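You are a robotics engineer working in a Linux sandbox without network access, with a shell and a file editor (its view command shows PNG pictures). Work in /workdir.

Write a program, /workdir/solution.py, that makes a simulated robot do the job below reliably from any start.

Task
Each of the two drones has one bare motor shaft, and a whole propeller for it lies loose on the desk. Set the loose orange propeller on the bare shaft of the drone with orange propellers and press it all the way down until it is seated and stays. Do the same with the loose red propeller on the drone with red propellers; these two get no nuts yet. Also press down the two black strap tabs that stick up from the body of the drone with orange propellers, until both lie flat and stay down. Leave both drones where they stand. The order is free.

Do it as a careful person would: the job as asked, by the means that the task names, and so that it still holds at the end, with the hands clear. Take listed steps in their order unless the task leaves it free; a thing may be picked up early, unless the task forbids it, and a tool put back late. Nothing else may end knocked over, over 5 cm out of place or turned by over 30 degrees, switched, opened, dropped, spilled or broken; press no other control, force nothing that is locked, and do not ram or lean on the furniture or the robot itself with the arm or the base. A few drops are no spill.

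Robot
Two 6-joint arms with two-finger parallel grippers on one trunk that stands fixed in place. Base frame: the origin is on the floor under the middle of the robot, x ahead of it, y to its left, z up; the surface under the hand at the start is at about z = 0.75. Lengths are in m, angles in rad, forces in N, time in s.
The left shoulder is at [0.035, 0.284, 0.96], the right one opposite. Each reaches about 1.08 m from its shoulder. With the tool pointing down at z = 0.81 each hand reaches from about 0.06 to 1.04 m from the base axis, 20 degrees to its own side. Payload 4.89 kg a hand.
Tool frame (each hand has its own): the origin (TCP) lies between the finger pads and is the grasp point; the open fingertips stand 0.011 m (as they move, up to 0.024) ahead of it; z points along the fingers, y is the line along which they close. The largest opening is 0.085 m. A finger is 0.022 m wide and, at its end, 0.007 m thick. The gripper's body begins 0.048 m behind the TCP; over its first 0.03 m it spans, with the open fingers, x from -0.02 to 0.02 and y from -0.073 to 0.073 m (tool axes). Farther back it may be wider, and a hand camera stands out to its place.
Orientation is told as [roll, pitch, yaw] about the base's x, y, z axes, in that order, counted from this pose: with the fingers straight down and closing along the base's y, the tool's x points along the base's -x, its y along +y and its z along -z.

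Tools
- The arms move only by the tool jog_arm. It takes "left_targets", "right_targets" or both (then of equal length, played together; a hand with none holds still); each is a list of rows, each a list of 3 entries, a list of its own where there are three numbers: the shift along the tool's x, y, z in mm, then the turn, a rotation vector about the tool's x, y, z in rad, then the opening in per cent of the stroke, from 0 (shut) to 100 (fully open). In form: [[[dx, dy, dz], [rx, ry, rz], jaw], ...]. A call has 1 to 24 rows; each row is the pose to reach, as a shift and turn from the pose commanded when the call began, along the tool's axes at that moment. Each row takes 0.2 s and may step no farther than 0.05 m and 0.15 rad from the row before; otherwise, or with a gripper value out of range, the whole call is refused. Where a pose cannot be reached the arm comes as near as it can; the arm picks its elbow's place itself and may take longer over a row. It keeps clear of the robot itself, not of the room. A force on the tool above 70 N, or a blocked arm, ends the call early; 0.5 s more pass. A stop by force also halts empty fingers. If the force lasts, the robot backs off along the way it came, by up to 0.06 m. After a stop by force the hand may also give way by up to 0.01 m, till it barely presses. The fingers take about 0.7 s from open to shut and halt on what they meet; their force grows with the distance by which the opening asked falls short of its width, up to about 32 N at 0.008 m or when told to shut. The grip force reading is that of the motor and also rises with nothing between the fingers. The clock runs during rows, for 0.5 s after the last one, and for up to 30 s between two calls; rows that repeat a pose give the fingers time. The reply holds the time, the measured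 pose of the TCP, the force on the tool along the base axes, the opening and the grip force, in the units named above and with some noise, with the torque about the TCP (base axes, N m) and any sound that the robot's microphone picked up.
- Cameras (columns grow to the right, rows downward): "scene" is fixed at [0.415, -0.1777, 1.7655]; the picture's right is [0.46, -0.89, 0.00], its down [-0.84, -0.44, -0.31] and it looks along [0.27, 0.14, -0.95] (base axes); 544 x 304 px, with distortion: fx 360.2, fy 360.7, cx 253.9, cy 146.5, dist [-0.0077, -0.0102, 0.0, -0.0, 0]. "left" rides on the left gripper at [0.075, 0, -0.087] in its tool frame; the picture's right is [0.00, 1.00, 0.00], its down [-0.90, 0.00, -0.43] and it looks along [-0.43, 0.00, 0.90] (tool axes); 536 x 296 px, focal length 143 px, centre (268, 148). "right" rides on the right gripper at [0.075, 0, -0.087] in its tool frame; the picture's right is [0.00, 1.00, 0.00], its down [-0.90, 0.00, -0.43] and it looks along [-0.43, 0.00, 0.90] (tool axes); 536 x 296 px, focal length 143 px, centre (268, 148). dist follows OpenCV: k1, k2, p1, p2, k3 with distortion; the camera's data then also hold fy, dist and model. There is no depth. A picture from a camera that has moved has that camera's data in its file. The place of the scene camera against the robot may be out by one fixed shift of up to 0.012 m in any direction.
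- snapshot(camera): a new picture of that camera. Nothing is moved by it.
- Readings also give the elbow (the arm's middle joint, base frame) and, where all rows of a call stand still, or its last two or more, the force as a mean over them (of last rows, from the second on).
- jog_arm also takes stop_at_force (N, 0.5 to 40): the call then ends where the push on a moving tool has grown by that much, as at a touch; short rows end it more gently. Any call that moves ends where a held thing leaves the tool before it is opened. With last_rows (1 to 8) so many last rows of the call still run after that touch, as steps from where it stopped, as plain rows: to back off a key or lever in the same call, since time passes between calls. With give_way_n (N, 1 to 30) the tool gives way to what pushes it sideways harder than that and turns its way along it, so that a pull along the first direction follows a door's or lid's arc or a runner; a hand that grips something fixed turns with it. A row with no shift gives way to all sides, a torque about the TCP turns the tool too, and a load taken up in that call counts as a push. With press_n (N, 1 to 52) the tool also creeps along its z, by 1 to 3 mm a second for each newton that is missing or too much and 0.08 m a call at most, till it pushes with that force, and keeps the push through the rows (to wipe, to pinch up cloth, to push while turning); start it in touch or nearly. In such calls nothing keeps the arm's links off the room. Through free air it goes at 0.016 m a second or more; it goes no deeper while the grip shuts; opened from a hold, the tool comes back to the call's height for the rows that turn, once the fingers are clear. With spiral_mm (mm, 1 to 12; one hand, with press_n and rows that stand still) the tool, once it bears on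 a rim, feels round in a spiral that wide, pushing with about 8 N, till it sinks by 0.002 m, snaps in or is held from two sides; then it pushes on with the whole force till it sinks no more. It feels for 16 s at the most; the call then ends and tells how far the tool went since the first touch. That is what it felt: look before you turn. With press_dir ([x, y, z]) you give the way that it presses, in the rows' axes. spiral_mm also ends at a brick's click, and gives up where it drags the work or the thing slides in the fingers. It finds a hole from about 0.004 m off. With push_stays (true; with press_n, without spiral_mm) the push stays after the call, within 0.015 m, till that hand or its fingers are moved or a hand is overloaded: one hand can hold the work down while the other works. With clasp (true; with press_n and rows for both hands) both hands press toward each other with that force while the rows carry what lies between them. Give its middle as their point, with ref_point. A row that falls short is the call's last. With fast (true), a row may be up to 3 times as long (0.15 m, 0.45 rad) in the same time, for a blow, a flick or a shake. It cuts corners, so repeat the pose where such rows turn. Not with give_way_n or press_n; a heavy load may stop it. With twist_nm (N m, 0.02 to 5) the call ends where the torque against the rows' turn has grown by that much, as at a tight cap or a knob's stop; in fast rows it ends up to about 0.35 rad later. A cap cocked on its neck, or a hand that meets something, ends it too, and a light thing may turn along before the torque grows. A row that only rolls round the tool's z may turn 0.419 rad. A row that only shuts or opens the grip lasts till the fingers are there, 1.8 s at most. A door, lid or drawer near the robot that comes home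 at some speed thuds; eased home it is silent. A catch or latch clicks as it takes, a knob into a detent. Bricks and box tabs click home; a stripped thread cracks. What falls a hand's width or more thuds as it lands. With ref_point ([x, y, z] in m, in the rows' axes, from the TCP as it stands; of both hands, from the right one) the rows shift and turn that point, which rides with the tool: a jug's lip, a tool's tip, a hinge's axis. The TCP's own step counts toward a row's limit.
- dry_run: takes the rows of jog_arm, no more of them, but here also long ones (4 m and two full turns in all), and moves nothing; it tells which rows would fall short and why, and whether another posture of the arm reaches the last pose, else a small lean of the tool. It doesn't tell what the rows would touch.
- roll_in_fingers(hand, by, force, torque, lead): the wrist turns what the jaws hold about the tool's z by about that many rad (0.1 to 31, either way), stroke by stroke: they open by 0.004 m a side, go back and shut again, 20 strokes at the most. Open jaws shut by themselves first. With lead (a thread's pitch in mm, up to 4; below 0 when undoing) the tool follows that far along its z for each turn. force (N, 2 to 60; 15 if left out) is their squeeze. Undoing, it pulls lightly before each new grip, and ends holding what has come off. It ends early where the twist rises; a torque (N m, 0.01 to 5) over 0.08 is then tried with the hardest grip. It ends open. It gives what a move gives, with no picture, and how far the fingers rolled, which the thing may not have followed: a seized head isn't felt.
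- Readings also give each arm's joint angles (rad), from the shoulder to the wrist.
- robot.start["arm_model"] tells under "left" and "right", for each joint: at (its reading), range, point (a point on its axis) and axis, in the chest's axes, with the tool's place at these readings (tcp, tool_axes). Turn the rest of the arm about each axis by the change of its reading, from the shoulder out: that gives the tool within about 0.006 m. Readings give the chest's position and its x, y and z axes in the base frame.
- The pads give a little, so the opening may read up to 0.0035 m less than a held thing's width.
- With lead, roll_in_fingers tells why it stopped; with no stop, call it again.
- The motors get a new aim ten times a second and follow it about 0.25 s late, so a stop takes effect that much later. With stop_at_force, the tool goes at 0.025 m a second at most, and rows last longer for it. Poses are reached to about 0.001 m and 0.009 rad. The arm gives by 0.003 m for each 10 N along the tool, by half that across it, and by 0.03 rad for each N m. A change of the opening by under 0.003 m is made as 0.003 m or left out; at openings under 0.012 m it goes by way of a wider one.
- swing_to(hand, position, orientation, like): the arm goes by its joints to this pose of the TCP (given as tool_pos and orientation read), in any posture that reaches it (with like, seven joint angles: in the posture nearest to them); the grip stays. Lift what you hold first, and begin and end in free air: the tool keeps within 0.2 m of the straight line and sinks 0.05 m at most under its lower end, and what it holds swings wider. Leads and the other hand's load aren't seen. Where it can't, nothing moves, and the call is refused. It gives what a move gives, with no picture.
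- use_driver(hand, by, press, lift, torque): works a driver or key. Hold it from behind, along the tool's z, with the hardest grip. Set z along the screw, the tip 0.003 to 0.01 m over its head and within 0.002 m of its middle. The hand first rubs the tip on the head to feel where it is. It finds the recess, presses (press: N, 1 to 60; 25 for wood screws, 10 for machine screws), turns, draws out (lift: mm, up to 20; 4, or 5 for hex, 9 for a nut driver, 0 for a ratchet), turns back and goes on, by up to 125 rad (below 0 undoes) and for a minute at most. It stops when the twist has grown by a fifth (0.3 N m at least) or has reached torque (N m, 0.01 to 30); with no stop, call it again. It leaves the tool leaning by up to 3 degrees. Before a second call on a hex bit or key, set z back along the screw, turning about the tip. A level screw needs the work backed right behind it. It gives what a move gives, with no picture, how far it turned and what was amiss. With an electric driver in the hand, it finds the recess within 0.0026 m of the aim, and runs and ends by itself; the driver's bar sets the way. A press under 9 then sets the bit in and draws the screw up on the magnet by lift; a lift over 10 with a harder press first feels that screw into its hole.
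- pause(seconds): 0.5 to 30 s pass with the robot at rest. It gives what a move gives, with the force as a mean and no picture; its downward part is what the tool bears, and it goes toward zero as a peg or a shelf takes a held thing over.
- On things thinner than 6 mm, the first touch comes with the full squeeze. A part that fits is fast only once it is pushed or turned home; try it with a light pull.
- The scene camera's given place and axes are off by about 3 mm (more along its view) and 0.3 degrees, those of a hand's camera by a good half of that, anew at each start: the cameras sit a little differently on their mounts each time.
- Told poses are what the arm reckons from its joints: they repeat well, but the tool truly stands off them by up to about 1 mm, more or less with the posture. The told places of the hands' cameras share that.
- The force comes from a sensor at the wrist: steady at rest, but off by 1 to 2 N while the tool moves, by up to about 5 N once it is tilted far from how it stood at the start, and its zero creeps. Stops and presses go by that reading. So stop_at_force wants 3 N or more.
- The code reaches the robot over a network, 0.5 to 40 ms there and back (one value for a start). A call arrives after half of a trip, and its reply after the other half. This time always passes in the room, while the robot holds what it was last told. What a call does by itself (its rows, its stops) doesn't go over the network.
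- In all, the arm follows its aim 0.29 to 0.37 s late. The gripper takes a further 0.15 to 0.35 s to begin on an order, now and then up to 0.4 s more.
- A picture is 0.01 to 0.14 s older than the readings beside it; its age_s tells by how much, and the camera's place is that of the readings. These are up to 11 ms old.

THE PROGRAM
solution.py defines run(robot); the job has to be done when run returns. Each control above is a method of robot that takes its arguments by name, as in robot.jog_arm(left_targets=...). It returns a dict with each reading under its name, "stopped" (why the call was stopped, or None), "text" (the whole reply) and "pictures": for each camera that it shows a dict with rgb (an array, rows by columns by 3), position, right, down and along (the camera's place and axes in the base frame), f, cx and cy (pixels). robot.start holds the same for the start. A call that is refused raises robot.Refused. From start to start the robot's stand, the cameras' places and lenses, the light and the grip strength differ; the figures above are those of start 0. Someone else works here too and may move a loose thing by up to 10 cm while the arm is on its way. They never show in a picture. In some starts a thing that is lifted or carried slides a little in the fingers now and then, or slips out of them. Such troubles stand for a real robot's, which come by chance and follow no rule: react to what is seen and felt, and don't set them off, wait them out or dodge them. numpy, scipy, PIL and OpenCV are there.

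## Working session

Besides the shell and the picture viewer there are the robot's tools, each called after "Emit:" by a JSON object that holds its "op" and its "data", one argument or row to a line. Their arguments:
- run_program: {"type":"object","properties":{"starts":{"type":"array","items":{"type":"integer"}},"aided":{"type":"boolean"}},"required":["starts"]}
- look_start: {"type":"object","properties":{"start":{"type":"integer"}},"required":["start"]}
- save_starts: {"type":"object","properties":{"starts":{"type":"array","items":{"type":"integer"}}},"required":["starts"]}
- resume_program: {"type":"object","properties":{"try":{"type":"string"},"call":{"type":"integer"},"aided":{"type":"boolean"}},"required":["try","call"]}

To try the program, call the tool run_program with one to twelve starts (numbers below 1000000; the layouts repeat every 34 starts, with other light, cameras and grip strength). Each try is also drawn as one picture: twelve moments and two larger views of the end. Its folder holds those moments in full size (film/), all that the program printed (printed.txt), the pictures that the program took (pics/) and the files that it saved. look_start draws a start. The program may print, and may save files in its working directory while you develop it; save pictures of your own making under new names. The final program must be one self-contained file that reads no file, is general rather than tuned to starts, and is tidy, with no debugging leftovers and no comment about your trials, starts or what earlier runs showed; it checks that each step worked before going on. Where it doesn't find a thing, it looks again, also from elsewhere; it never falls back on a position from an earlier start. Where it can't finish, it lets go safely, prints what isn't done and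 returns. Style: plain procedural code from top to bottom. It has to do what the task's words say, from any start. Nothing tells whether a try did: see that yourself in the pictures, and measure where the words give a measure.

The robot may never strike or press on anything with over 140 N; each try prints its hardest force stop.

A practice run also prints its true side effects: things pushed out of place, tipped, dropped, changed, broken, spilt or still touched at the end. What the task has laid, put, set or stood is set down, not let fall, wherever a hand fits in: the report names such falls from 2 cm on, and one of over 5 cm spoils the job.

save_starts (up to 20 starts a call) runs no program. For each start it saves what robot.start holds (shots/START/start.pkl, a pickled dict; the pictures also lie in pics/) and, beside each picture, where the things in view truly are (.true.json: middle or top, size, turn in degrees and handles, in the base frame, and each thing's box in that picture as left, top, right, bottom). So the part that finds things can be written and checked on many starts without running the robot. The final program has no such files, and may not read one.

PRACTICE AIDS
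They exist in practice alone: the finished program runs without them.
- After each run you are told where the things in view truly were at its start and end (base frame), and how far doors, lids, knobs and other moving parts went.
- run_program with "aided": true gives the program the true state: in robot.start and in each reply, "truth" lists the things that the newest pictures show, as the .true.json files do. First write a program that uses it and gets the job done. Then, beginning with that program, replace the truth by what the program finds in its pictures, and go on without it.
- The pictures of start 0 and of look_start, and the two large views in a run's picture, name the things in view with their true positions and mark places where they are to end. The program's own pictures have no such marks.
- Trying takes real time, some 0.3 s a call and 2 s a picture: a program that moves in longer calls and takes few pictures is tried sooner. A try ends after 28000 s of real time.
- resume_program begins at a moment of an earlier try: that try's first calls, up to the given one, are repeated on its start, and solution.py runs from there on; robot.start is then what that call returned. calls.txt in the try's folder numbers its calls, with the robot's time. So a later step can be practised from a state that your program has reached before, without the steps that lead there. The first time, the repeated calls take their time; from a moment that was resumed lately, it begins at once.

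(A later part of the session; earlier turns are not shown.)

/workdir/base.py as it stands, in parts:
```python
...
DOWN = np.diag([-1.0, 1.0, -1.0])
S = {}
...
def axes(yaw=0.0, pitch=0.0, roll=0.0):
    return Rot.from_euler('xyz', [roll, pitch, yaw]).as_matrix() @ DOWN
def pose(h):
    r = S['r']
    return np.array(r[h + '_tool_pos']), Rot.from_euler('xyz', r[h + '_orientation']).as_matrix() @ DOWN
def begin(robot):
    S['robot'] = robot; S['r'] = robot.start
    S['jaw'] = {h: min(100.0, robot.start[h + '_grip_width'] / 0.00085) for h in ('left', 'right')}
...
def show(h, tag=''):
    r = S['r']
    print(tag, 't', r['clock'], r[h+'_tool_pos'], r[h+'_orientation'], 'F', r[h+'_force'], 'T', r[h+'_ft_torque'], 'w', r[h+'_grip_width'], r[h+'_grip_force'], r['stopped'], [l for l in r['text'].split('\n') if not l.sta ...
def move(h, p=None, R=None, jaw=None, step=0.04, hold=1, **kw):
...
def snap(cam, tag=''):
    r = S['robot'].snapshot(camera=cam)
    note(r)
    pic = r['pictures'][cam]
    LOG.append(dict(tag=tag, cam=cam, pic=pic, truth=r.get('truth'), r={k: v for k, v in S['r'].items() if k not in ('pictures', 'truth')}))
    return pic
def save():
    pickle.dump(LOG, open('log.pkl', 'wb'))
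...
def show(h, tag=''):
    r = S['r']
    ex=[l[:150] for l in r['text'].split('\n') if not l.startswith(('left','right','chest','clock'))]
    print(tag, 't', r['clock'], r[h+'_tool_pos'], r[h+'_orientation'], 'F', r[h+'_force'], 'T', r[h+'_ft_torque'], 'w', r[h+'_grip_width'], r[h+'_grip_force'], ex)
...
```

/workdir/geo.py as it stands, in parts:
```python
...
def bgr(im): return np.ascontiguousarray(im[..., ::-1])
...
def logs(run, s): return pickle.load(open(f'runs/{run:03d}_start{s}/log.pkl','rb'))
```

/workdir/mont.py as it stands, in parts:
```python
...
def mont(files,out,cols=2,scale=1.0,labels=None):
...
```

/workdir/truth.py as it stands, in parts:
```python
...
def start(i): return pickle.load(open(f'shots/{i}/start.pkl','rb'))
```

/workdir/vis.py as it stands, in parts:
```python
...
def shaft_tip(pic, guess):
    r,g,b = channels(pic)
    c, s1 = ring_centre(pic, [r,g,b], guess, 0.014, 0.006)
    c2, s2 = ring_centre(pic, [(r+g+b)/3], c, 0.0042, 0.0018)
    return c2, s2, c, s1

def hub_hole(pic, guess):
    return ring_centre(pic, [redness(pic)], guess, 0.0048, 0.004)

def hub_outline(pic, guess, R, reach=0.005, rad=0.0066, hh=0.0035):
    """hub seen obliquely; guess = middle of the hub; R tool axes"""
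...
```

Emit:
{"op": "run_program", "data": {
  "starts": [3,4],
  "aided": true
}}

```text
start 3: the program ran to its end; ended at 322 s after 172 calls; force stops 0; side effects: none; picture: runs/013_start3/film.png
truly, at the start (base frame, m): amber drone nose port motor middle [0.695, -0.205, 0.776], turned to -0.0 degrees (shut 0.0, open 360.0); red drone nose starboard motor middle [0.715, 0.209, 0.776], turned to 0.0 degrees (shut 0.0, open 360.0); amber drone nose strap tab middle [0.789, -0.075, 0.808], turned to 70.0 degrees (shut 0.0, open 70.0); amber drone tail strap tab middle [0.814, -0.201, 0.817], turned to 70.0 degrees (shut 0.0, open 70.0); red drone nose strap tab middle [0.777, 0.147, 0.796], turned to -0.0 degrees (shut 0.0, open 70.0); red drone nose battery strap middle [0.772, 0.122, 0.79], slid to -0.0 (shut -0.003, open 0.003); red-propeller drone middle [0.767, 0.109, 0.777], turned -99.0 degrees; red tail starboard propeller middle [0.844, 0.199, 0.786], turned -90.0 degrees; tied strap bundle middle [0.831, 0.247, 0.77], turned -88.0 degrees; red drone tail starboard motor middle [0.847, 0.187, 0.776], turned to -0.3 degrees (shut 0.0, open 360.0); red drone tail battery strap middle [0.811, 0.09, 0.792], slid to -0.0 (shut -0.003, open 0.003); red nose starboard propeller middle [0.713, 0.371, 0.754], turned -90.0 degrees; red nose port propeller middle [0.69, 0.019, 0.786], turned -89.0 degrees; red drone tail strap tab middle [0.807, 0.065, 0.797], turned to -0.0 degrees (shut 0.0, open 70.0); red drone nose port motor middle [0.686, 0.031, 0.775], turned to 0.3 degrees (shut 0.0, open 360.0); red drone power socket middle [0.865, 0.099, 0.807], turned to 8.0 degrees (shut -15.0, open 45.0)
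truly, at the end (base frame, m): amber drone nose port motor middle [0.695, -0.207, 0.776], turned to 78.0 degrees (shut 0.0, open 360.0); red drone nose starboard motor middle [0.72, 0.212, 0.776], turned to -30.2 degrees (shut 0.0, open 360.0); amber drone nose strap tab middle [0.789, -0.075, 0.808], turned to 70.0 degrees (shut 0.0, open 70.0); amber drone tail strap tab middle [0.815, -0.201, 0.817], turned to 70.0 degrees (shut 0.0, open 70.0); red nose starboard propeller middle [0.712, 0.368, 0.754], turned -95.0 degrees; amber nose port propeller middle [0.703, -0.393, 0.757], turned -83.0 degrees; padded pouch middle [0.87, -0.377, 0.77]; tied strap bundle middle [0.83, 0.248, 0.77], turned -88.0 degrees; propeller nut middle [0.828, -0.228, 0.795], turned -89.0 degrees; amber tail port propeller middle [0.819, -0.221, 0.788], turned -89.0 degrees; yellow battery plug middle [0.899, 0.424, 0.754], turned -180.0 degrees; amber drone tail port motor middle [0.828, -0.228, 0.776], turned to -0.0 degrees (shut 0.0, open 360.0); drone video goggles middle [0.743, -0.592, 0.801], turned -20.0 degrees; yellow battery black lead middle [0.893, 0.498, 0.758]; yellow battery red lead middle [0.901, 0.499, 0.762]; propeller nut middle [0.851, 0.183, 0.793], turned -93.0 degrees
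truly, parts that move: amber drone nose port motor turns from 0 (shut) to 360 (open) degrees: -0 at the start, -3.5 to 79.6 on the way, 78 at the end; red drone nose starboard motor turns from 0 (shut) to 360 (open) degrees: 0 at the start, -34.1 to 11.5 on the way, -30.2 at the end; amber drone nose strap tab turns from 0 (shut) to 70 (open) degrees: 70 at the start, 70 to 70 on the way, 70 at the end; amber drone tail strap tab turns from 0 (shut) to 70 (open) degrees: 70 at the start, 70 to 70 on the way, 70 at the end; red drone nose strap tab turns from 0 (shut) to 70 (open) degrees: -0 at the start, -0 to -0 on the way, -0 at the end; red drone nose battery strap slides from -3 (shut) to 3 (open) mm: -0 at the start, -0 to -0 on the way, -0 at the end; red drone tail starboard motor turns from 0 (shut) to 360 (open) degrees: -0.3 at the start, -0.3 to 1.7 on the way, -0.3 at the end; red drone tail battery strap slides from -3 (shut) to 3 (open) mm: -0 at the start, -0 to -0 on the way, -0 at the end
left bias [-0.09  0.01  0.  ] held [11.56 -1.74 23.9 ]
(0, 0) [ 0.15 -0.03] [-0.42 -0.3   7.92] in   [ 0.5 -1.2  0.4] now [-0.39  0.09] 0.95 [715.99 207.31] 0.0136
(1, 0) [1.39 0.95] [1.51 0.24 3.89] MISS [0.8 0.3 0.2] now [-0.39  0.09] 0.95 [716.72 207.13] 0.0136
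(0, 1) [0.32 0.85] [0.53 0.63 8.21] in   [ 0.4 -1.3  0.7] now [0.01 0.16] 0.97 [716.74 206.91] 0.0136
(-1, 0) [-1.14 -0.12] [-1.38 -0.14  3.89] MISS [1.  0.2 0.8] now [-0.08 -0.16] 0.96 [716.41 206.67] 0.0136
(0, -1) [ 0.16 -0.13] [-0.49 -0.61  4.07] MISS [ 0.1 -0.3  2.1] now [-0.05  0.04] 0.97 [716.88 207.  ] 0.0136
(1.1, 1.1) [0.68 0.97] [0.53 0.69 4.17] MISS [0.6 0.4 0.6] now [-0.11 -0.04] 0.97 [718.61 207.98] 0.0136
(-1.1, 1.1) [-0.71  1.27] [-0.93  0.92  3.85] MISS [ 0.7 -0.2  1.2] now [ 0.04 -0.12] 0.96 [718.28 207.93] 0.0136
(-1.1, -1.1) [-1.32 -1.36] [-0.82 -0.74  3.96] MISS [0.2 0.3 0.7] now [ 0.2 -0.2] 0.96 [717.52 207.42] 0.0136
(1.1, -1.1) [ 0.82 -1.  ] [ 0.82 -1.14  4.09] MISS [1.  0.3 2. ] now [0.11 0.04] 0.97 [718.12 207.69] 0.0136
(0, 0) [-0.11  0.37] [-0.61  0.33  4.18] MISS [0.  0.6 0.8] now [ 0.23 -0.08] 0.95 [718.9  208.18] 0.0136
right bias [-0.98 -0.1   0.  ] held [10.59  0.27 25.2 ]
(0, 0) [-0.69 -0.22] [-0.04 -0.22  4.18] MISS [0.1 0.7 0.2] now [ 0.22 -0.05] 0.96 [ 695.22 -206.22] 0.0136
(1, 0) [ 0.83 -0.33] [1.46 0.17 4.09] MISS [ 0.1  0.6 -0.1] now [0.17 0.06] 0.97 [ 695.31 -206.24] 0.0136
(0, 1) [0.19 1.17] [0.22 1.57 4.29] MISS [0.1 1.  0. ] now [-0.17 -0.12] 0.96 [ 694.93 -206.  ] 0.0136
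(-1, 0) [-0.92  0.3 ] [-1.57  0.3   4.08] MISS [-0.4  0.6 -0.2] now [ 0.39 -0.12] 0.97 [ 694.82 -205.89] 0.0136
(0, -1) [-0.66 -0.88] [-0.06 -0.48  7.98] in   [ 0.   0.6 -0.1] now [0.39 0.21] 0.96 [ 694.93 -205.8 ] 0.0136
(1.1, 1.1) [1.32 1.96] [1.02 1.36 4.18] MISS [-0.2  0.5  0.4] now [0.   0.17] 0.98 [ 694.89 -205.98] 0.0136
(-1.1, 1.1) [-1.04  1.29] [-1.64  1.29  8.35] in   [ 0.5  0.8 -0.4] now [0.17 0.05] 0.95 [ 695.13 -206.  ] 0.0136
(-1.1, -1.1) [-1.16 -1.6 ] [-1.51 -0.5   3.94] MISS [0.2 0.5 0. ] now [0.05 0.04] 0.96 [ 696.93 -207.6 ] 0.0136
(1.1, -1.1) [ 1.07 -0.6 ] [ 0.92 -0.4   3.83] MISS [ 0.3  0.9 -0.2] now [ 0.39 -0.11] 0.95 [ 696.82 -207.6 ] 0.0136
(0, 0) [-0.44 -0.24] [-0.04 -0.04  8.83] in   [ 0.2  0.5 -0.1] now [ 0.06 -0.17] 0.97 [ 696.29 -207.44] 0.0136

start 4: the program ran to its end; ended at 316 s after 172 calls; force stops 0; side effects: none; picture: runs/013_start4/film.png
truly, at the start (base frame, m): amber drone nose port motor middle [0.745, -0.255, 0.776], turned to -0.0 degrees (shut 0.0, open 360.0); red drone nose starboard motor middle [0.765, 0.159, 0.776], turned to 0.0 degrees (shut 0.0, open 360.0); amber drone nose strap tab middle [0.839, -0.125, 0.808], turned to 70.0 degrees (shut 0.0, open 70.0); amber drone tail strap tab middle [0.864, -0.251, 0.817], turned to 70.0 degrees (shut 0.0, open 70.0); amber nose port propeller middle [0.75, -0.446, 0.757], turned -90.0 degrees; amber drone nose battery strap middle [0.831, -0.18, 0.797], slid to -0.0 (shut -0.003, open 0.003); amber tail port propeller middle [0.868, -0.271, 0.788], turned -90.0 degrees; amber drone tail port motor middle [0.877, -0.278, 0.776], turned to -0.0 degrees (shut 0.0, open 360.0); amber drone tail battery strap middle [0.873, -0.196, 0.797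], slid to -0.0 (shut -0.003, open 0.003); amber-propeller drone middle [0.825, -0.176, 0.777], turned -99.0 degrees; red drone nose strap tab middle [0.827, 0.097, 0.796], turned to -0.0 degrees (shut 0.0, open 70.0); red nose starboard propeller middle [0.763, 0.321, 0.754], turned -90.0 degrees; red nose port propeller middle [0.74, -0.031, 0.786], turned -89.0 degrees; red drone nose battery strap middle [0.822, 0.072, 0.79], slid to -0.0 (shut -0.003, open 0.003); red drone nose port motor middle [0.736, -0.019, 0.775], turned to 0.3 degrees (shut 0.0, open 360.0); padded pouch middle [0.92, -0.427, 0.77]
truly, at the end (base frame, m): amber drone nose port motor middle [0.745, -0.257, 0.774], turned to 42.2 degrees (shut 0.0, open 360.0); red drone nose starboard motor middle [0.766, 0.159, 0.776], turned to -43.0 degrees (shut 0.0, open 360.0); amber drone nose strap tab middle [0.836, -0.125, 0.809], turned to 70.0 degrees (shut 0.0, open 70.0); amber drone tail strap tab middle [0.863, -0.25, 0.819], turned to 70.0 degrees (shut 0.0, open 70.0); red nose starboard propeller middle [0.759, 0.318, 0.754], turned -97.0 degrees; amber nose port propeller middle [0.749, -0.439, 0.757], turned -87.0 degrees; tied strap bundle middle [0.88, 0.199, 0.77], turned -88.0 degrees; padded pouch middle [0.92, -0.427, 0.77]; propeller nut middle [0.877, -0.277, 0.798], turned -89.0 degrees; amber tail port propeller middle [0.868, -0.27, 0.79], turned -89.0 degrees; yellow battery plug middle [0.949, 0.374, 0.754], turned -180.0 degrees; amber drone tail port motor middle [0.878, -0.277, 0.778], turned to 0.0 degrees (shut 0.0, open 360.0); drone video goggles middle [0.793, -0.642, 0.801], turned -20.0 degrees; propeller nut middle [0.898, 0.135, 0.793], turned -89.0 degrees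; yellow battery black lead middle [0.943, 0.448, 0.758]; yellow battery red lead middle [0.951, 0.449, 0.762]
truly, parts that move: amber drone nose port motor turns from 0 (shut) to 360 (open) degrees: -0 at the start, -0 to 43.4 on the way, 42.2 at the end; red drone nose starboard motor turns from 0 (shut) to 360 (open) degrees: 0 at the start, -60.9 to 2.6 on the way, -43 at the end; amber drone nose strap tab turns from 0 (shut) to 70 (open) degrees: 70 at the start, 70 to 70 on the way, 70 at the end; amber drone tail strap tab turns from 0 (shut) to 70 (open) degrees: 70 at the start, 70 to 70 on the way, 70 at the end; amber drone nose battery strap slides from -3 (shut) to 3 (open) mm: -0 at the start, -0 to -0 on the way, -0 at the end; amber drone tail port motor turns from 0 (shut) to 360 (open) degrees: -0 at the start, -0 to -0 on the way, 0 at the end; amber drone tail battery strap slides from -3 (shut) to 3 (open) mm: -0 at the start, -0 to -0 on the way, -0 at the end; red drone nose strap tab turns from 0 (shut) to 70 (open) degrees: -0 at the start, -0 to -0 on the way, -0 at the end
left bias [ 0.16 -0.07  0.  ] held [12.28 -1.95 24.6 ]
(0, 0) [-0.69  0.11] [-0.35  0.16  8.63] in   [ 0.4 -1.   0.1] now [-0.03  0.59] 0.92 [765.34 156.22] 0.0136
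(1, 0) [0.6  0.48] [ 1.01 -0.24  8.35] in   [-0.3 -0.4  0.3] now [-0.14  0.55] 0.94 [765.7  156.36] 0.0136
(0, 1) [0.24 1.01] [-0.56  0.42  7.74] in   [ 0.1 -0.8  0.1] now [-0.27  0.52] 0.95 [765.39 155.53] 0.0136
(-1, 0) [-1.41  0.36] [-0.77  0.56  3.83] MISS [-0.2  0.1  0.5] now [-0.02  0.59] 0.93 [765.26 156.2 ] 0.0136
(0, -1) [-0.32 -0.76] [-0.11 -1.26  8.23] in   [ 0.2 -0.3  0.4] now [-0.1   0.75] 0.92 [764.86 155.93] 0.0136
(1.1, 1.1) [0.55 0.42] [1.05 0.62 3.73] MISS [-0.3 -0.7  1.2] now [-0.26  0.36] 0.93 [765.59 155.33] 0.0136
(-1.1, 1.1) [-0.88  1.52] [-0.55  1.18  3.73] MISS [-0.3 -0.4  0.1] now [-0.22  0.63] 0.95 [767.79 156.71] 0.0136
(-1.1, -1.1) [-1.08 -1.17] [-1.53 -1.14  3.75] MISS [0.3 0.6 0.1] now [0.21 0.43] 0.90 [766.7  156.69] 0.0136
(1.1, -1.1) [ 1.32 -1.24] [ 0.52 -1.37  3.82] MISS [-0.1 -0.1  0.3] now [-0.11  0.59] 0.83 [766.88 156.64] 0.0136
(0, 0) [-0.3  -0.34] [ 0.08 -0.33  3.92] MISS [ 0.1 -0.1 -0.1] now [-0.38  0.56] 0.96 [767.12 156.76] 0.0136
right bias [-0.29 -0.03  0.  ] held [13.12 -1.37 25.  ]
(0, 0) [ 0.03 -0.34] [ 0.28 -0.24  4.2 ] MISS [-0.2  0.1 -0.5] now [0.57 0.07] 0.97 [ 743.47 -254.07] 0.0136
(1, 0) [0.86 0.05] [0.86 0.25 4.52] MISS [ 0.2 -0.3 -1. ] now [ 0.46 -0.21] 0.97 [ 743.36 -254.2 ] 0.0136
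(0, 1) [0.62 1.84] [0.65 1.51 4.5 ] MISS [ 0.  -0.2 -1. ] now [ 0.57 -0.1 ] 0.97 [ 743.47 -254.31] 0.0136
(-1, 0) [-0.84  0.36] [-1.09 -0.12  4.27] MISS [ 0.  -0.1 -0.9] now [0.9  0.18] 0.96 [ 743.6  -254.42] 0.0136
(0, -1) [-0.65 -0.48] [-0.35 -0.58  8.1 ] in   [0.3 0.3 0.6] now [0.9  0.24] 0.94 [ 743.76 -254.71] 0.0136
(1.1, 1.1) [0.27 0.67] [0.82 0.56 4.47] MISS [ 0.5  0.4 -0.5] now [0.78 0.11] 0.97 [ 743.38 -255.36] 0.0136
(-1.1, 1.1) [-1.3   1.25] [-1.4   0.55  4.19] MISS [-0.4 -0.1 -0.5] now [0.89 0.16] 0.94 [ 742.42 -255.09] 0.0136
(-1.1, -1.1) [-1.6  -1.52] [-1.7  -0.72  4.52] MISS [ 0.7 -0.3 -0.1] now [1.01 0.46] 0.95 [ 742.62 -255.42] 0.0136
(1.1, -1.1) [ 0.11 -1.01] [ 0.56 -0.35  4.41] MISS [-0.2  0.3 -0.6] now [ 0.85 -0.1 ] 0.95 [ 742.58 -255.53] 0.0136
(0, 0) [ 0.2  -0.01] [0.52 0.39 4.55] MISS [ 0.   0.  -0.3] now [0.51 0.46] 0.96 [ 742.89 -255.71] 0.0136
```

```bash
cd /workdir && cat runs/013_start3/printed.txt runs/013_start4/printed.txt
```

```text
left bias [-0.09  0.01  0.  ] held [11.56 -1.74 23.9 ]
(0, 0) [ 0.15 -0.03] [-0.42 -0.3   7.92] in   [ 0.5 -1.2  0.4] now [-0.39  0.09] 0.95 [715.99 207.31] 0.0136
(1, 0) [1.39 0.95] [1.51 0.24 3.89] MISS [0.8 0.3 0.2] now [-0.39  0.09] 0.95 [716.72 207.13] 0.0136
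(0, 1) [0.32 0.85] [0.53 0.63 8.21] in   [ 0.4 -1.3  0.7] now [0.01 0.16] 0.97 [716.74 206.91] 0.0136
(-1, 0) [-1.14 -0.12] [-1.38 -0.14  3.89] MISS [1.  0.2 0.8] now [-0.08 -0.16] 0.96 [716.41 206.67] 0.0136
(0, -1) [ 0.16 -0.13] [-0.49 -0.61  4.07] MISS [ 0.1 -0.3  2.1] now [-0.05  0.04] 0.97 [716.88 207.  ] 0.0136
(1.1, 1.1) [0.68 0.97] [0.53 0.69 4.17] MISS [0.6 0.4 0.6] now [-0.11 -0.04] 0.97 [718.61 207.98] 0.0136
(-1.1, 1.1) [-0.71  1.27] [-0.93  0.92  3.85] MISS [ 0.7 -0.2  1.2] now [ 0.04 -0.12] 0.96 [718.28 207.93] 0.0136
(-1.1, -1.1) [-1.32 -1.36] [-0.82 -0.74  3.96] MISS [0.2 0.3 0.7] now [ 0.2 -0.2] 0.96 [717.52 207.42] 0.0136
(1.1, -1.1) [ 0.82 -1.  ] [ 0.82 -1.14  4.09] MISS [1.  0.3 2. ] now [0.11 0.04] 0.97 [718.12 207.69] 0.0136
(0, 0) [-0.11  0.37] [-0.61  0.33  4.18] MISS [0.  0.6 0.8] now [ 0.23 -0.08] 0.95 [718.9  208.18] 0.0136
right bias [-0.98 -0.1   0.  ] held [10.59  0.27 25.2 ]
(0, 0) [-0.69 -0.22] [-0.04 -0.22  4.18] MISS [0.1 0.7 0.2] now [ 0.22 -0.05] 0.96 [ 695.22 -206.22] 0.0136
(1, 0) [ 0.83 -0.33] [1.46 0.17 4.09] MISS [ 0.1  0.6 -0.1] now [0.17 0.06] 0.97 [ 695.31 -206.24] 0.0136
(0, 1) [0.19 1.17] [0.22 1.57 4.29] MISS [0.1 1.  0. ] now [-0.17 -0.12] 0.96 [ 694.93 -206.  ] 0.0136
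(-1, 0) [-0.92  0.3 ] [-1.57  0.3   4.08] MISS [-0.4  0.6 -0.2] now [ 0.39 -0.12] 0.97 [ 694.82 -205.89] 0.0136
(0, -1) [-0.66 -0.88] [-0.06 -0.48  7.98] in   [ 0.   0.6 -0.1] now [0.39 0.21] 0.96 [ 694.93 -205.8 ] 0.0136
(1.1, 1.1) [1.32 1.96] [1.02 1.36 4.18] MISS [-0.2  0.5  0.4] now [0.   0.17] 0.98 [ 694.89 -205.98] 0.0136
(-1.1, 1.1) [-1.04  1.29] [-1.64  1.29  8.35] in   [ 0.5  0.8 -0.4] now [0.17 0.05] 0.95 [ 695.13 -206.  ] 0.0136
(-1.1, -1.1) [-1.16 -1.6 ] [-1.51 -0.5   3.94] MISS [0.2 0.5 0. ] now [0.05 0.04] 0.96 [ 696.93 -207.6 ] 0.0136
(1.1, -1.1) [ 1.07 -0.6 ] [ 0.92 -0.4   3.83] MISS [ 0.3  0.9 -0.2] now [ 0.39 -0.11] 0.95 [ 696.82 -207.6 ] 0.0136
(0, 0) [-0.44 -0.24] [-0.04 -0.04  8.83] in   [ 0.2  0.5 -0.1] now [ 0.06 -0.17] 0.97 [ 696.29 -207.44] 0.0136
left bias [ 0.16 -0.07  0.  ] held [12.28 -1.95 24.6 ]
(0, 0) [-0.69  0.11] [-0.35  0.16  8.63] in   [ 0.4 -1.   0.1] now [-0.03  0.59] 0.92 [765.34 156.22] 0.0136
(1, 0) [0.6  0.48] [ 1.01 -0.24  8.35] in   [-0.3 -0.4  0.3] now [-0.14  0.55] 0.94 [765.7  156.36] 0.0136
(0, 1) [0.24 1.01] [-0.56  0.42  7.74] in   [ 0.1 -0.8  0.1] now [-0.27  0.52] 0.95 [765.39 155.53] 0.0136
(-1, 0) [-1.41  0.36] [-0.77  0.56  3.83] MISS [-0.2  0.1  0.5] now [-0.02  0.59] 0.93 [765.26 156.2 ] 0.0136
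(0, -1) [-0.32 -0.76] [-0.11 -1.26  8.23] in   [ 0.2 -0.3  0.4] now [-0.1   0.75] 0.92 [764.86 155.93] 0.0136
(1.1, 1.1) [0.55 0.42] [1.05 0.62 3.73] MISS [-0.3 -0.7  1.2] now [-0.26  0.36] 0.93 [765.59 155.33] 0.0136
(-1.1, 1.1) [-0.88  1.52] [-0.55  1.18  3.73] MISS [-0.3 -0.4  0.1] now [-0.22  0.63] 0.95 [767.79 156.71] 0.0136
(-1.1, -1.1) [-1.08 -1.17] [-1.53 -1.14  3.75] MISS [0.3 0.6 0.1] now [0.21 0.43] 0.90 [766.7  156.69] 0.0136
(1.1, -1.1) [ 1.32 -1.24] [ 0.52 -1.37  3.82] MISS [-0.1 -0.1  0.3] now [-0.11  0.59] 0.83 [766.88 156.64] 0.0136
(0, 0) [-0.3  -0.34] [ 0.08 -0.33  3.92] MISS [ 0.1 -0.1 -0.1] now [-0.38  0.56] 0.96 [767.12 156.76] 0.0136
right bias [-0.29 -0.03  0.  ] held [13.12 -1.37 25.  ]
(0, 0) [ 0.03 -0.34] [ 0.28 -0.24  4.2 ] MISS [-0.2  0.1 -0.5] now [0.57 0.07] 0.97 [ 743.47 -254.07] 0.0136
(1, 0) [0.86 0.05] [0.86 0.25 4.52] MISS [ 0.2 -0.3 -1. ] now [ 0.46 -0.21] 0.97 [ 743.36 -254.2 ] 0.0136
(0, 1) [0.62 1.84] [0.65 1.51 4.5 ] MISS [ 0.  -0.2 -1. ] now [ 0.57 -0.1 ] 0.97 [ 743.47 -254.31] 0.0136
(-1, 0) [-0.84  0.36] [-1.09 -0.12  4.27] MISS [ 0.  -0.1 -0.9] now [0.9  0.18] 0.96 [ 743.6  -254.42] 0.0136
(0, -1) [-0.65 -0.48] [-0.35 -0.58  8.1 ] in   [0.3 0.3 0.6] now [0.9  0.24] 0.94 [ 743.76 -254.71] 0.0136
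(1.1, 1.1) [0.27 0.67] [0.82 0.56 4.47] MISS [ 0.5  0.4 -0.5] now [0.78 0.11] 0.97 [ 743.38 -255.36] 0.0136
(-1.1, 1.1) [-1.3   1.25] [-1.4   0.55  4.19] MISS [-0.4 -0.1 -0.5] now [0.89 0.16] 0.94 [ 742.42 -255.09] 0.0136
(-1.1, -1.1) [-1.6  -1.52] [-1.7  -0.72  4.52] MISS [ 0.7 -0.3 -0.1] now [1.01 0.46] 0.95 [ 742.62 -255.42] 0.0136
(1.1, -1.1) [ 0.11 -1.01] [ 0.56 -0.35  4.41] MISS [-0.2  0.3 -0.6] now [ 0.85 -0.1 ] 0.95 [ 742.58 -255.53] 0.0136
(0, 0) [ 0.2  -0.01] [0.52 0.39 4.55] MISS [ 0.   0.  -0.3] now [0.51 0.46] 0.96 [ 742.89 -255.71] 0.0136
```

```bash
cd /workdir && cat > e12.py <<'E'
Z=np.array([0,0,1.]); CAM=np.array([0.075,0,-0.087])
np.set_printoptions(precision=2,suppress=True)
def heard(): return [l[:110] for l in S['r']['text'].split('\n') if not l.startswith(('left','right','chest','clock'))]
def shift(h,d,**kw):
    p,R=pose(h); return move(h,p+d,R,**kw)
def lean(yaw,pitch): return Rot.from_euler('ZY',[yaw,pitch]).as_matrix()@DOWN
def run(robot):
    begin(robot)
    T={t['name']:t for t in robot.start['truth']}
    o=np.array(T['amber drone nose port motor']['centre'])-[0.745,-0.255,0.776]
    a=np.radians(-9.3); u=np.array([np.cos(a),np.sin(a),0]); v=np.array([-np.sin(a),np.cos(a),0])
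    for h,g,hub,yaw,m,C,yaw2,yawg in (('left','right',np.array([0.7695,0.3295,0.750]),44,np.array([0.7653,0.1592,0.797]),np.array([0.8165,0.059,0]),-50,80.7),('right','left',np.array([0.750,-0.431,0.753]),30,np.array([0.745,-0.255,0.798]),np.array([0.8253,-0.176,0]),40,-99.3)):
        hub=hub+o; m=m+o; C=C+o; R=axes(np.radians(yaw))
        move(h,hub-R@CAM+Z*0.20,R,jaw=28); move(h,hub-R@CAM+Z*0.13,R,hold=2); pic=snap(h,'prop top'); hole,s=hub_hole(pic,hub+Z*0.0035)
        if s<0.7: print('no prop'); continue
        p=hole-R[:,0]*0.018; p[2]=hub[2]
        move(h,p+Z*0.036,R)
        move(h,p+Z*0.020,R,step=0.003,stop_at_force=4); shift(h,Z*0.001,hold=2); pic=snap(h,'down')
        p,Q=pose(h); c,s=hub_outline(pic,p+Q@[.018,0,.0195],Q); bias=Q.T@(c-hole); bias[2]=0
        shift(h,R[:,0]*0.011,step=0.002,jaw=20,hold=2); move(h,jaw=0,hold=5); p0=pose(h)[0]; R0=R
        shift(h,Z*0.012,step=0.01,hold=2); pic=snap(h,'held'); p,Q=pose(h); c,s=hub_outline(pic,p+Q@[.0115,0,.0195],Q); held=Q.T@(c-p)-bias; held[2]=0.024
        print(h,'bias',bias*1000,'held',held*1000)
        shift(h,Z*0.05,step=0.01)
        G=lean(np.radians(yawg),-0.35); P=C-u*0.022
        move(g,P+Z*0.92-G[:,2]*0.024,G,jaw=0); snap(g,'holder above')
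        move(g,P+Z*0.82-G[:,2]*0.024,G); move(g,P+Z*0.77-G[:,2]*0.024,G,step=0.004,stop_at_force=4); show(g,'touch')
        move(g,hold=6,press_n=25,press_dir=(G.T@-Z).tolist(),push_stays=True); show(g,'hold'); snap(g,'holding')
        R=axes(np.radians(yaw2))
        offs=[(0,0),(1.2,0),(0,1.2),(-1.2,0),(0,-1.2),(0,0)]
        for i,off in enumerate(offs):
            q=m-R@CAM; q[2]=0.838; move(h,q,R,step=0.02,hold=2); pic=snap(h,'shaft'); m,s2,c1,s1=shaft_tip(pic,m)
            p,Q=pose(h); c,s=hub_outline(pic,p+Q@[.0115,0,.0195],Q); now=Q.T@(c-p)-bias
            aim=m+R@[off[0]/1000,off[1]/1000,0]
            move(h,aim-R@held+Z*0.007,R,step=0.02); move(h,aim-R@held+Z*0.002,R)
            p,Q=pose(h); a=R.T@(p+Q@held-m)*1000; t=S['r']['clock']
            move(h,hold=2,press_n=9 if i<len(offs)-1 else 22,spiral_mm=3); p,Q=pose(h); b=R.T@(p+Q@held-m)*1000
            print(off,a[:2],b,'now',(now-held)[:2]*1000,'%.2f'%s2,m[:2]*1000,S['r'][h+'_grip_width'],round(S['r']['clock']-t,1),heard(),S['r'][g+'_force'])
            snap(h,'pressed')
            if 'snap' in S['r']['text'] or i==len(offs)-1: break
            shift(h,Z*(0.838-p[2]),step=0.005,stop_at_force=10)
        snap('scene','both'); move(h,jaw=22,hold=4); shift(h,Z*0.1); shift(g,Z*0.1,step=0.02)
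        for k in (h,g): move(k,[0.58,0.40 if k=='left' else -0.40,1.03],axes(),jaw=100)
    save()
E
cat base.py vis.py e12.py > solution.py
```

```text
(no output)
```

Emit:
{"op": "run_program", "data": {
  "starts": [4],
  "aided": true
}}

```text
start 4: the program ran to its end; ended at 223 s after 95 calls; force stops 0; side effects: none; picture: runs/014_start4/film.png
truly, at the start (base frame, m): amber drone nose port motor middle [0.745, -0.255, 0.776], turned to -0.0 degrees (shut 0.0, open 360.0); red drone nose starboard motor middle [0.765, 0.159, 0.776], turned to 0.0 degrees (shut 0.0, open 360.0); amber drone nose strap tab middle [0.839, -0.125, 0.808], turned to 70.0 degrees (shut 0.0, open 70.0); amber drone tail strap tab middle [0.864, -0.251, 0.817], turned to 70.0 degrees (shut 0.0, open 70.0); amber nose port propeller middle [0.75, -0.446, 0.757], turned -90.0 degrees; amber drone nose battery strap middle [0.831, -0.18, 0.797], slid to -0.0 (shut -0.003, open 0.003); amber tail port propeller middle [0.868, -0.271, 0.788], turned -90.0 degrees; amber drone tail port motor middle [0.877, -0.278, 0.776], turned to -0.0 degrees (shut 0.0, open 360.0); amber drone tail battery strap middle [0.873, -0.196, 0.797], slid to -0.0 (shut -0.003, open 0.003); amber-propeller drone middle [0.825, -0.176, 0.777], turned -99.0 degrees; red drone nose strap tab middle [0.827, 0.097, 0.796], turned to -0.0 degrees (shut 0.0, open 70.0); red nose starboard propeller middle [0.763, 0.321, 0.754], turned -90.0 degrees; red nose port propeller middle [0.74, -0.031, 0.786], turned -89.0 degrees; red drone nose battery strap middle [0.822, 0.072, 0.79], slid to -0.0 (shut -0.003, open 0.003); red drone nose port motor middle [0.736, -0.019, 0.775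], turned to 0.3 degrees (shut 0.0, open 360.0); padded pouch middle [0.92, -0.427, 0.77]
truly, at the end (base frame, m): amber drone nose port motor middle [0.778, -0.266, 0.776], turned to 0.0 degrees (shut 0.0, open 360.0); red drone nose starboard motor middle [0.749, 0.177, 0.774], turned to -109.5 degrees (shut 0.0, open 360.0); amber drone nose strap tab middle [0.83, -0.113, 0.808], turned to 70.0 degrees (shut 0.0, open 70.0); amber drone tail strap tab middle [0.891, -0.227, 0.817], turned to 70.0 degrees (shut 0.0, open 70.0); amber nose port propeller middle [0.738, -0.242, 0.767], turned -76.0 degrees; red nose starboard propeller middle [0.741, 0.185, 0.784], turned 171.0 degrees; drone video goggles middle [0.793, -0.642, 0.801], turned -20.0 degrees; amber drone nose battery strap middle [0.838, -0.169, 0.797], slid to 0.0002 (shut -0.003, open 0.003); amber-propeller drone middle [0.832, -0.166, 0.777], turned -82.0 degrees; padded pouch middle [0.919, -0.429, 0.77]; propeller nut middle [0.752, -0.084, 0.795], turned -85.0 degrees; red drone nose strap tab middle [0.81, 0.116, 0.796], turned to -0.0 degrees (shut 0.0, open 70.0); amber nose starboard propeller middle [0.755, -0.072, 0.788], turned -85.0 degrees; amber tail port propeller middle [0.9, -0.245, 0.788], turned -73.0 degrees; amber drone nose starboard motor middle [0.752, -0.084, 0.776], turned to -11.8 degrees (shut 0.0, open 360.0); amber drone tail battery strap middle [0.883, -0.172, 0.797], slid to -0.0 (shut -0.003, open 0.003)
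truly, parts that move: amber drone nose port motor turns from 0 (shut) to 360 (open) degrees: -0 at the start, -0 to -0 on the way, 0 at the end; red drone nose starboard motor turns from 0 (shut) to 360 (open) degrees: 0 at the start, -109.5 to 0 on the way, -109.5 at the end; amber drone nose strap tab turns from 0 (shut) to 70 (open) degrees: 70 at the start, 70 to 70 on the way, 70 at the end; amber drone tail strap tab turns from 0 (shut) to 70 (open) degrees: 70 at the start, 70 to 70 on the way, 70 at the end; amber drone nose battery strap slides from -3 (shut) to 3 (open) mm: -0 at the start, -3 to 0.2 on the way, 0.2 at the end; amber drone tail port motor turns from 0 (shut) to 360 (open) degrees: -0 at the start, -0 to -0 on the way, -0 at the end; amber drone tail battery strap slides from -3 (shut) to 3 (open) mm: -0 at the start, -0 to -0 on the way, -0 at the end; red drone nose strap tab turns from 0 (shut) to 70 (open) degrees: -0 at the start, -0 to -0 on the way, -0 at the end
0.0, 0.17, 0.08] w 0.0 29.0 ["stopped in row 10 (right hand): the force on the tool changed by as much as was asked; the commanded pose now lies on the row's line, as far along as "]
hold t 25.5 [0.7941, 0.0549, 0.8133] [-0.005, -0.354, 1.408] F [-3.4, -1.7, 25.0] T [-0.08, 0.34, 0.08] w 0.0 29.0 []
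(0, 0) [-0.12  0.6 ] [ 3.37 -1.   16.16] now [-1.08 -0.71] 0.97 [765.59 156.31] 0.0132 11.2 ['the left tool went since the first touch: [-0.0033, 0.0018, -0.014]', 'heard: snap', 'stopped in row 3 (left hand): it sank and bears again, or is held from two sides; the commanded pose is now th'] [0.1, -0.4, 25.6]
right bias [-0.43 -0.24  0.  ] held [13.68 -2.47 24.  ]
touch t 79.8 [0.8046, -0.1644, 0.8136] [0.003, -0.346, -1.731] F [-0.4, 0.8, 1.2] T [-0.07, -0.02, 0.02] w 0.0 28.7 ["stopped in row 10 (left hand): the force on the tool changed by as much as was asked; the commanded pose now lies on the row's line, as far along as t"]
hold t 81.8 [0.8047, -0.1644, 0.8133] [0.011, -0.347, -1.733] F [-5.2, 2.4, 24.7] T [0.07, 0.11, 0.02] w 0.0 28.6 []
(0, 0) [ 0.77 -0.58] [ 1.05  2.33 41.95] now [-0.41  0.51] 0.67 [ 740.51 -248.71] 0.0136 19.8 ['the right tool went since the first touch: [-0.0025, 0.0019, -0.0009]'] [-0.9, 0.1, 24.7]
(1.2, 0) [0.99 0.3 ] [ 3.42  1.53 42.12] now [0.23 0.53] 0.66 [ 738.18 -248.27] 0.0136 19.8 ['the right tool went since the first touch: [-0.0028, -0.0005, -0.0001]'] [1.3, 1.9, 24.3]
(0, 1.2) [0.03 1.28] [-0.1  -1.   40.46] now [0.45 0.43] 0.71 [ 736.18 -241.67] 0.0136 7.8 ['the right tool went since the first touch: [0.0002, -0.0029, -0.0288]', 'stopped in row 3 (right hand): it sank and bears again, or is held from two sides; the commanded pose is now t'] [0.9, 2.3, 24.8]
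(-1.2, 0) [-0.55  1.7 ] [ 0.39 -1.15 41.85] now [0.19 0.21] 0.66 [ 742.36 -240.4 ] 0.0136 7.6 ['the right tool went since the first touch: [0.0017, -0.0024, -0.0319]', 'stopped in row 3 (right hand): it sank and bears again, or is held from two sides; the commanded pose is now t'] [1.6, 4.1, 25.3]
(0, -1.2) [-0.12 -1.35] [ 3.4  -1.07 42.21] now [0.79 0.36] 0.70 [ 735.84 -241.22] 0.0136 19.9 ['the right tool went since the first touch: [-0.0028, -0.0021, -0.0001]'] [1.0, 2.1, 26.2]
(0, 0) [0.57 0.27] [-4.93  1.02 29.14] now [0.23 0.1 ] 0.70 [ 730.31 -234.93] 0.014 7.0 ['the right tool went since the first touch: [0.0004, 0.0011, -0.0239]', 'stopped in row 3 (right hand): it sank and bears again, or is held from two sides; the commanded pose is now t'] [1.2, 3.3, 26.5]
```

View /workdir/runs/014_start4/film.png

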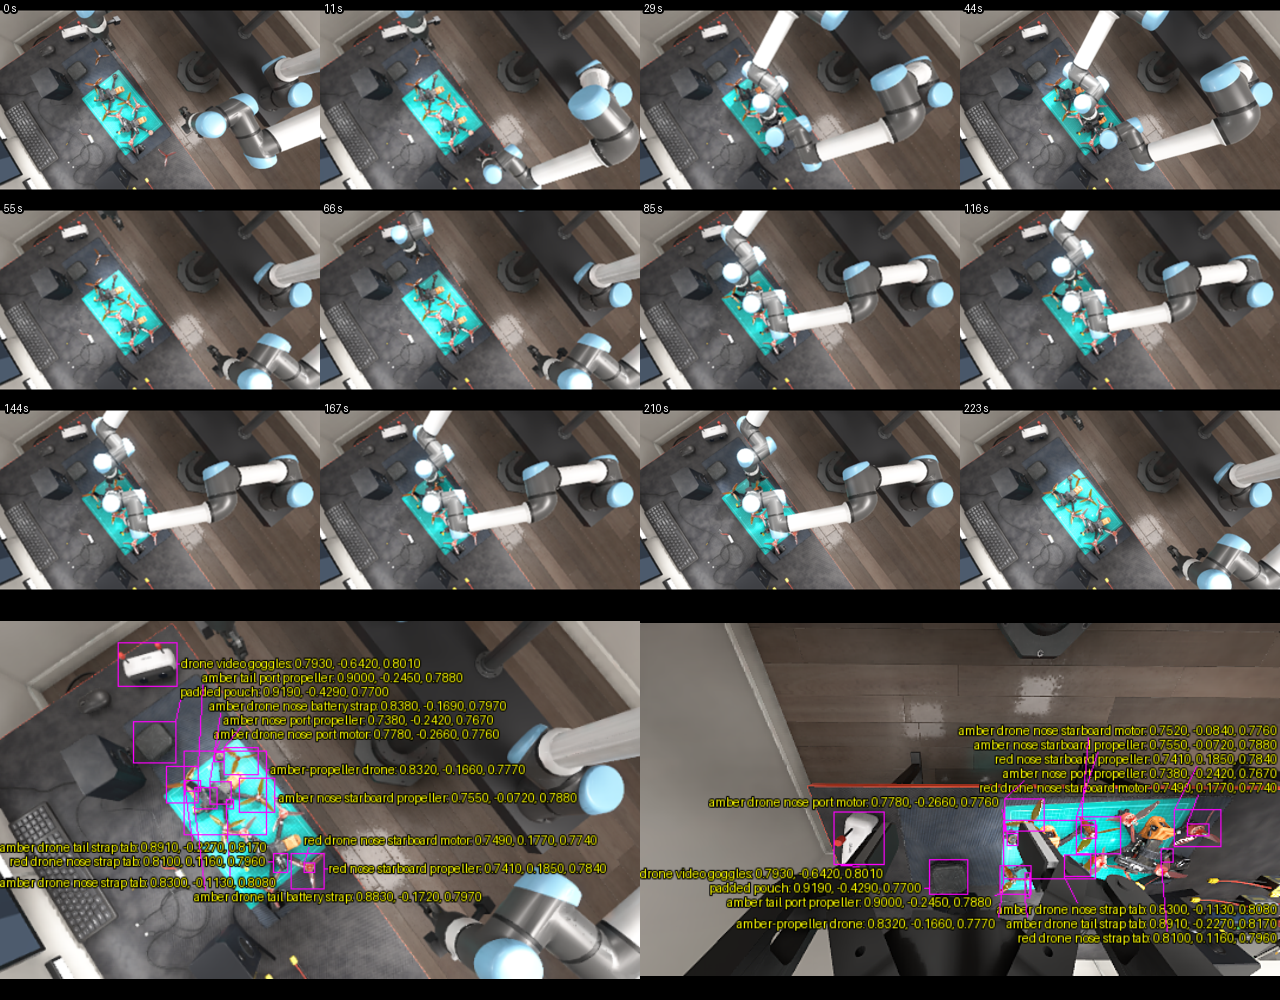

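```bash
cd /workdir && head -c 1500 runs/014_start4/printed.txt; cat > t2.py <<'E'
from geo import *; from mont import mont
L=logs(14,4)
for i,e in enumerate(L):
    T={t['name']:t for t in e['truth']}
    print(i,e['tag'],e['cam'],e['r']['clock'],[(k[:22],T[k]['centre']) for k in T if k in('red drone nose starboard motor','amber drone nose port motor')])
ims=[bgr(e['pic']['rgb']) for e in L if e['tag'] in('holder above','holding','both')]+[bgr(L[i]['pic']['rgb']) for i in (5,6,13)]
mont(ims,'view/a.png',3,1.2)
E
python t2.py
```

```text
left bias [ 0.18 -0.2   0.  ] held [13.1  -1.24 24.  ]
touch t 23.5 [0.794, 0.0548, 0.8137] [0.0, -0.351, 1.407] F [1.5, -0.4, 1.1] T [0.0, 0.17, 0.08] w 0.0 29.0 ["stopped in row 10 (right hand): the force on the tool changed by as much as was asked; the commanded pose now lies on the row's line, as far along as "]
hold t 25.5 [0.7941, 0.0549, 0.8133] [-0.005, -0.354, 1.408] F [-3.4, -1.7, 25.0] T [-0.08, 0.34, 0.08] w 0.0 29.0 []
(0, 0) [-0.12  0.6 ] [ 3.37 -1.   16.16] now [-1.08 -0.71] 0.97 [765.59 156.31] 0.0132 11.2 ['the left tool went since the first touch: [-0.0033, 0.0018, -0.014]', 'heard: snap', 'stopped in row 3 (left hand): it sank and bears again, or is held from two sides; the commanded pose is now th'] [0.1, -0.4, 25.6]
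right bias [-0.43 -0.24  0.  ] held [13.68 -2.47 24.  ]
touch t 79.8 [0.8046, -0.1644, 0.8136] [0.003, -0.346, -1.731] F [-0.4, 0.8, 1.2] T [-0.07, -0.02, 0.02] w 0.0 28.7 ["stopped in row 10 (left hand): the force on the tool changed by as much as was asked; the commanded pose now lies on the row's line, as far along as t"]
hold t 81.8 [0.8047, -0.1644, 0.8133] [0.011, -0.347, -1.733] F [-5.2, 2.4, 24.7] T [0.07, 0.11, 0.02] w 0.0 28.6 []
(0, 0) [ 0.77 -0.58] [ 1.05  2.33 41.95] now [-0.41  0.51] 0.67 [ 740.51 -248.71] 0.0136 19.8 ['the right tool went since the first touch: [-0.0025, 0.0019, -0.0009]'] [-0.9, 0.1, 24.7]
(1.2, 0) [0.99 0.3 ] [ 3.42  1.53 42.12] now [0.23 0.53] 0.66 [ 738.18 -248.27] 0.0136 19.8 ['the right tool went since the0 prop top left 4.1 [('amber drone nose port ', [0.745, -0.255, 0.776]), ('red drone nose starboa', [0.765, 0.159, 0.776])]
1 down left 8.4 [('amber drone nose port ', [0.745, -0.255, 0.776]), ('red drone nose starboa', [0.765, 0.159, 0.776])]
2 held left 14.4 [('amber drone nose port ', [0.745, -0.255, 0.776]), ('red drone nose starboa', [0.765, 0.159, 0.776])]
3 holder above right 19.5 [('amber drone nose port ', [0.745, -0.255, 0.776]), ('red drone nose starboa', [0.765, 0.159, 0.776])]
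4 holding right 25.5 [('amber drone nose port ', [0.745, -0.255, 0.776]), ('red drone nose starboa', [0.766, 0.159, 0.775])]
5 shaft left 29.0 [('amber drone nose port ', [0.745, -0.255, 0.776]), ('red drone nose starboa', [0.767, 0.158, 0.775])]
6 pressed left 43.6 [('amber drone nose port ', [0.745, -0.255, 0.776]), ('red drone nose starboa', [0.764, 0.159, 0.774])]
7 both scene 43.6 [('red drone nose starboa', [0.764, 0.159, 0.774])]
8 prop top right 59.0 [('amber drone nose port ', [0.745, -0.255, 0.776]), ('red drone nose starboa', [0.764, 0.158, 0.776])]
9 down right 63.5 [('amber drone nose port ', [0.745, -0.255, 0.776]), ('red drone nose starboa', [0.764, 0.158, 0.776])]
10 held right 69.6 [('amber drone nose port ', [0.745, -0.255, 0.776]), ('red drone nose starboa', [0.764, 0.158, 0.776])]
11 holder above left 75.8 [('amber drone nose port ', [0.745, -0.255, 0.776])]
12 holding left 81.8 [('amber drone nose port ', [0.746, -0.255, 0.776])]
13 shaft right 85.3 [('amber drone nose port ', [0.794, -0.267, 0.775]), ('red drone nose starboa', [0.757, 0.18, 0.773])]
14 pressed right 108.7 [('amber drone nose port ', [0.789, -0.27, 0.776])]
15 shaft right 113.8 [('amber drone nose port ', [0.791, -0.265, 0.776]), ('red drone nose starboa', [0.757, 0.181, 0.774])]
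16 pressed right 136.4 [('amber drone nose port ', [0.789, -0.269, 0.775])]
17 shaft right 141.5 [('amber drone nose port ', [0.79, -0.265, 0.776]), ('red drone nose starboa', [0.756, 0.18, 0.774])]
18 pressed right 152.0 [('amber drone nose port ', [0.788, -0.269, 0.774])]
19 shaft right 157.1 [('amber drone nose port ', [0.789, -0.264, 0.776]), ('red drone nose starboa', [0.754, 0.18, 0.774])]
20 pressed right 167.3 [('amber drone nose port ', [0.788, -0.268, 0.774])]
21 shaft right 172.4 [('amber drone nose port ', [0.788, -0.263, 0.776]), ('red drone nose starboa', [0.753, 0.18, 0.774])]
22 pressed right 195.1 [('amber drone nose port ', [0.786, -0.268, 0.775])]
23 shaft right 200.4 [('amber drone nose port ', [0.782, -0.256, 0.776]), ('red drone nose starboa', [0.749, 0.178, 0.774])]
24 pressed right 209.9 [('amber drone nose port ', [0.781, -0.266, 0.774])]
25 both scene 209.9 [('amber drone nose port ', [0.781, -0.266, 0.774]), ('red drone nose starboa', [0.749, 0.178, 0.773])]
```

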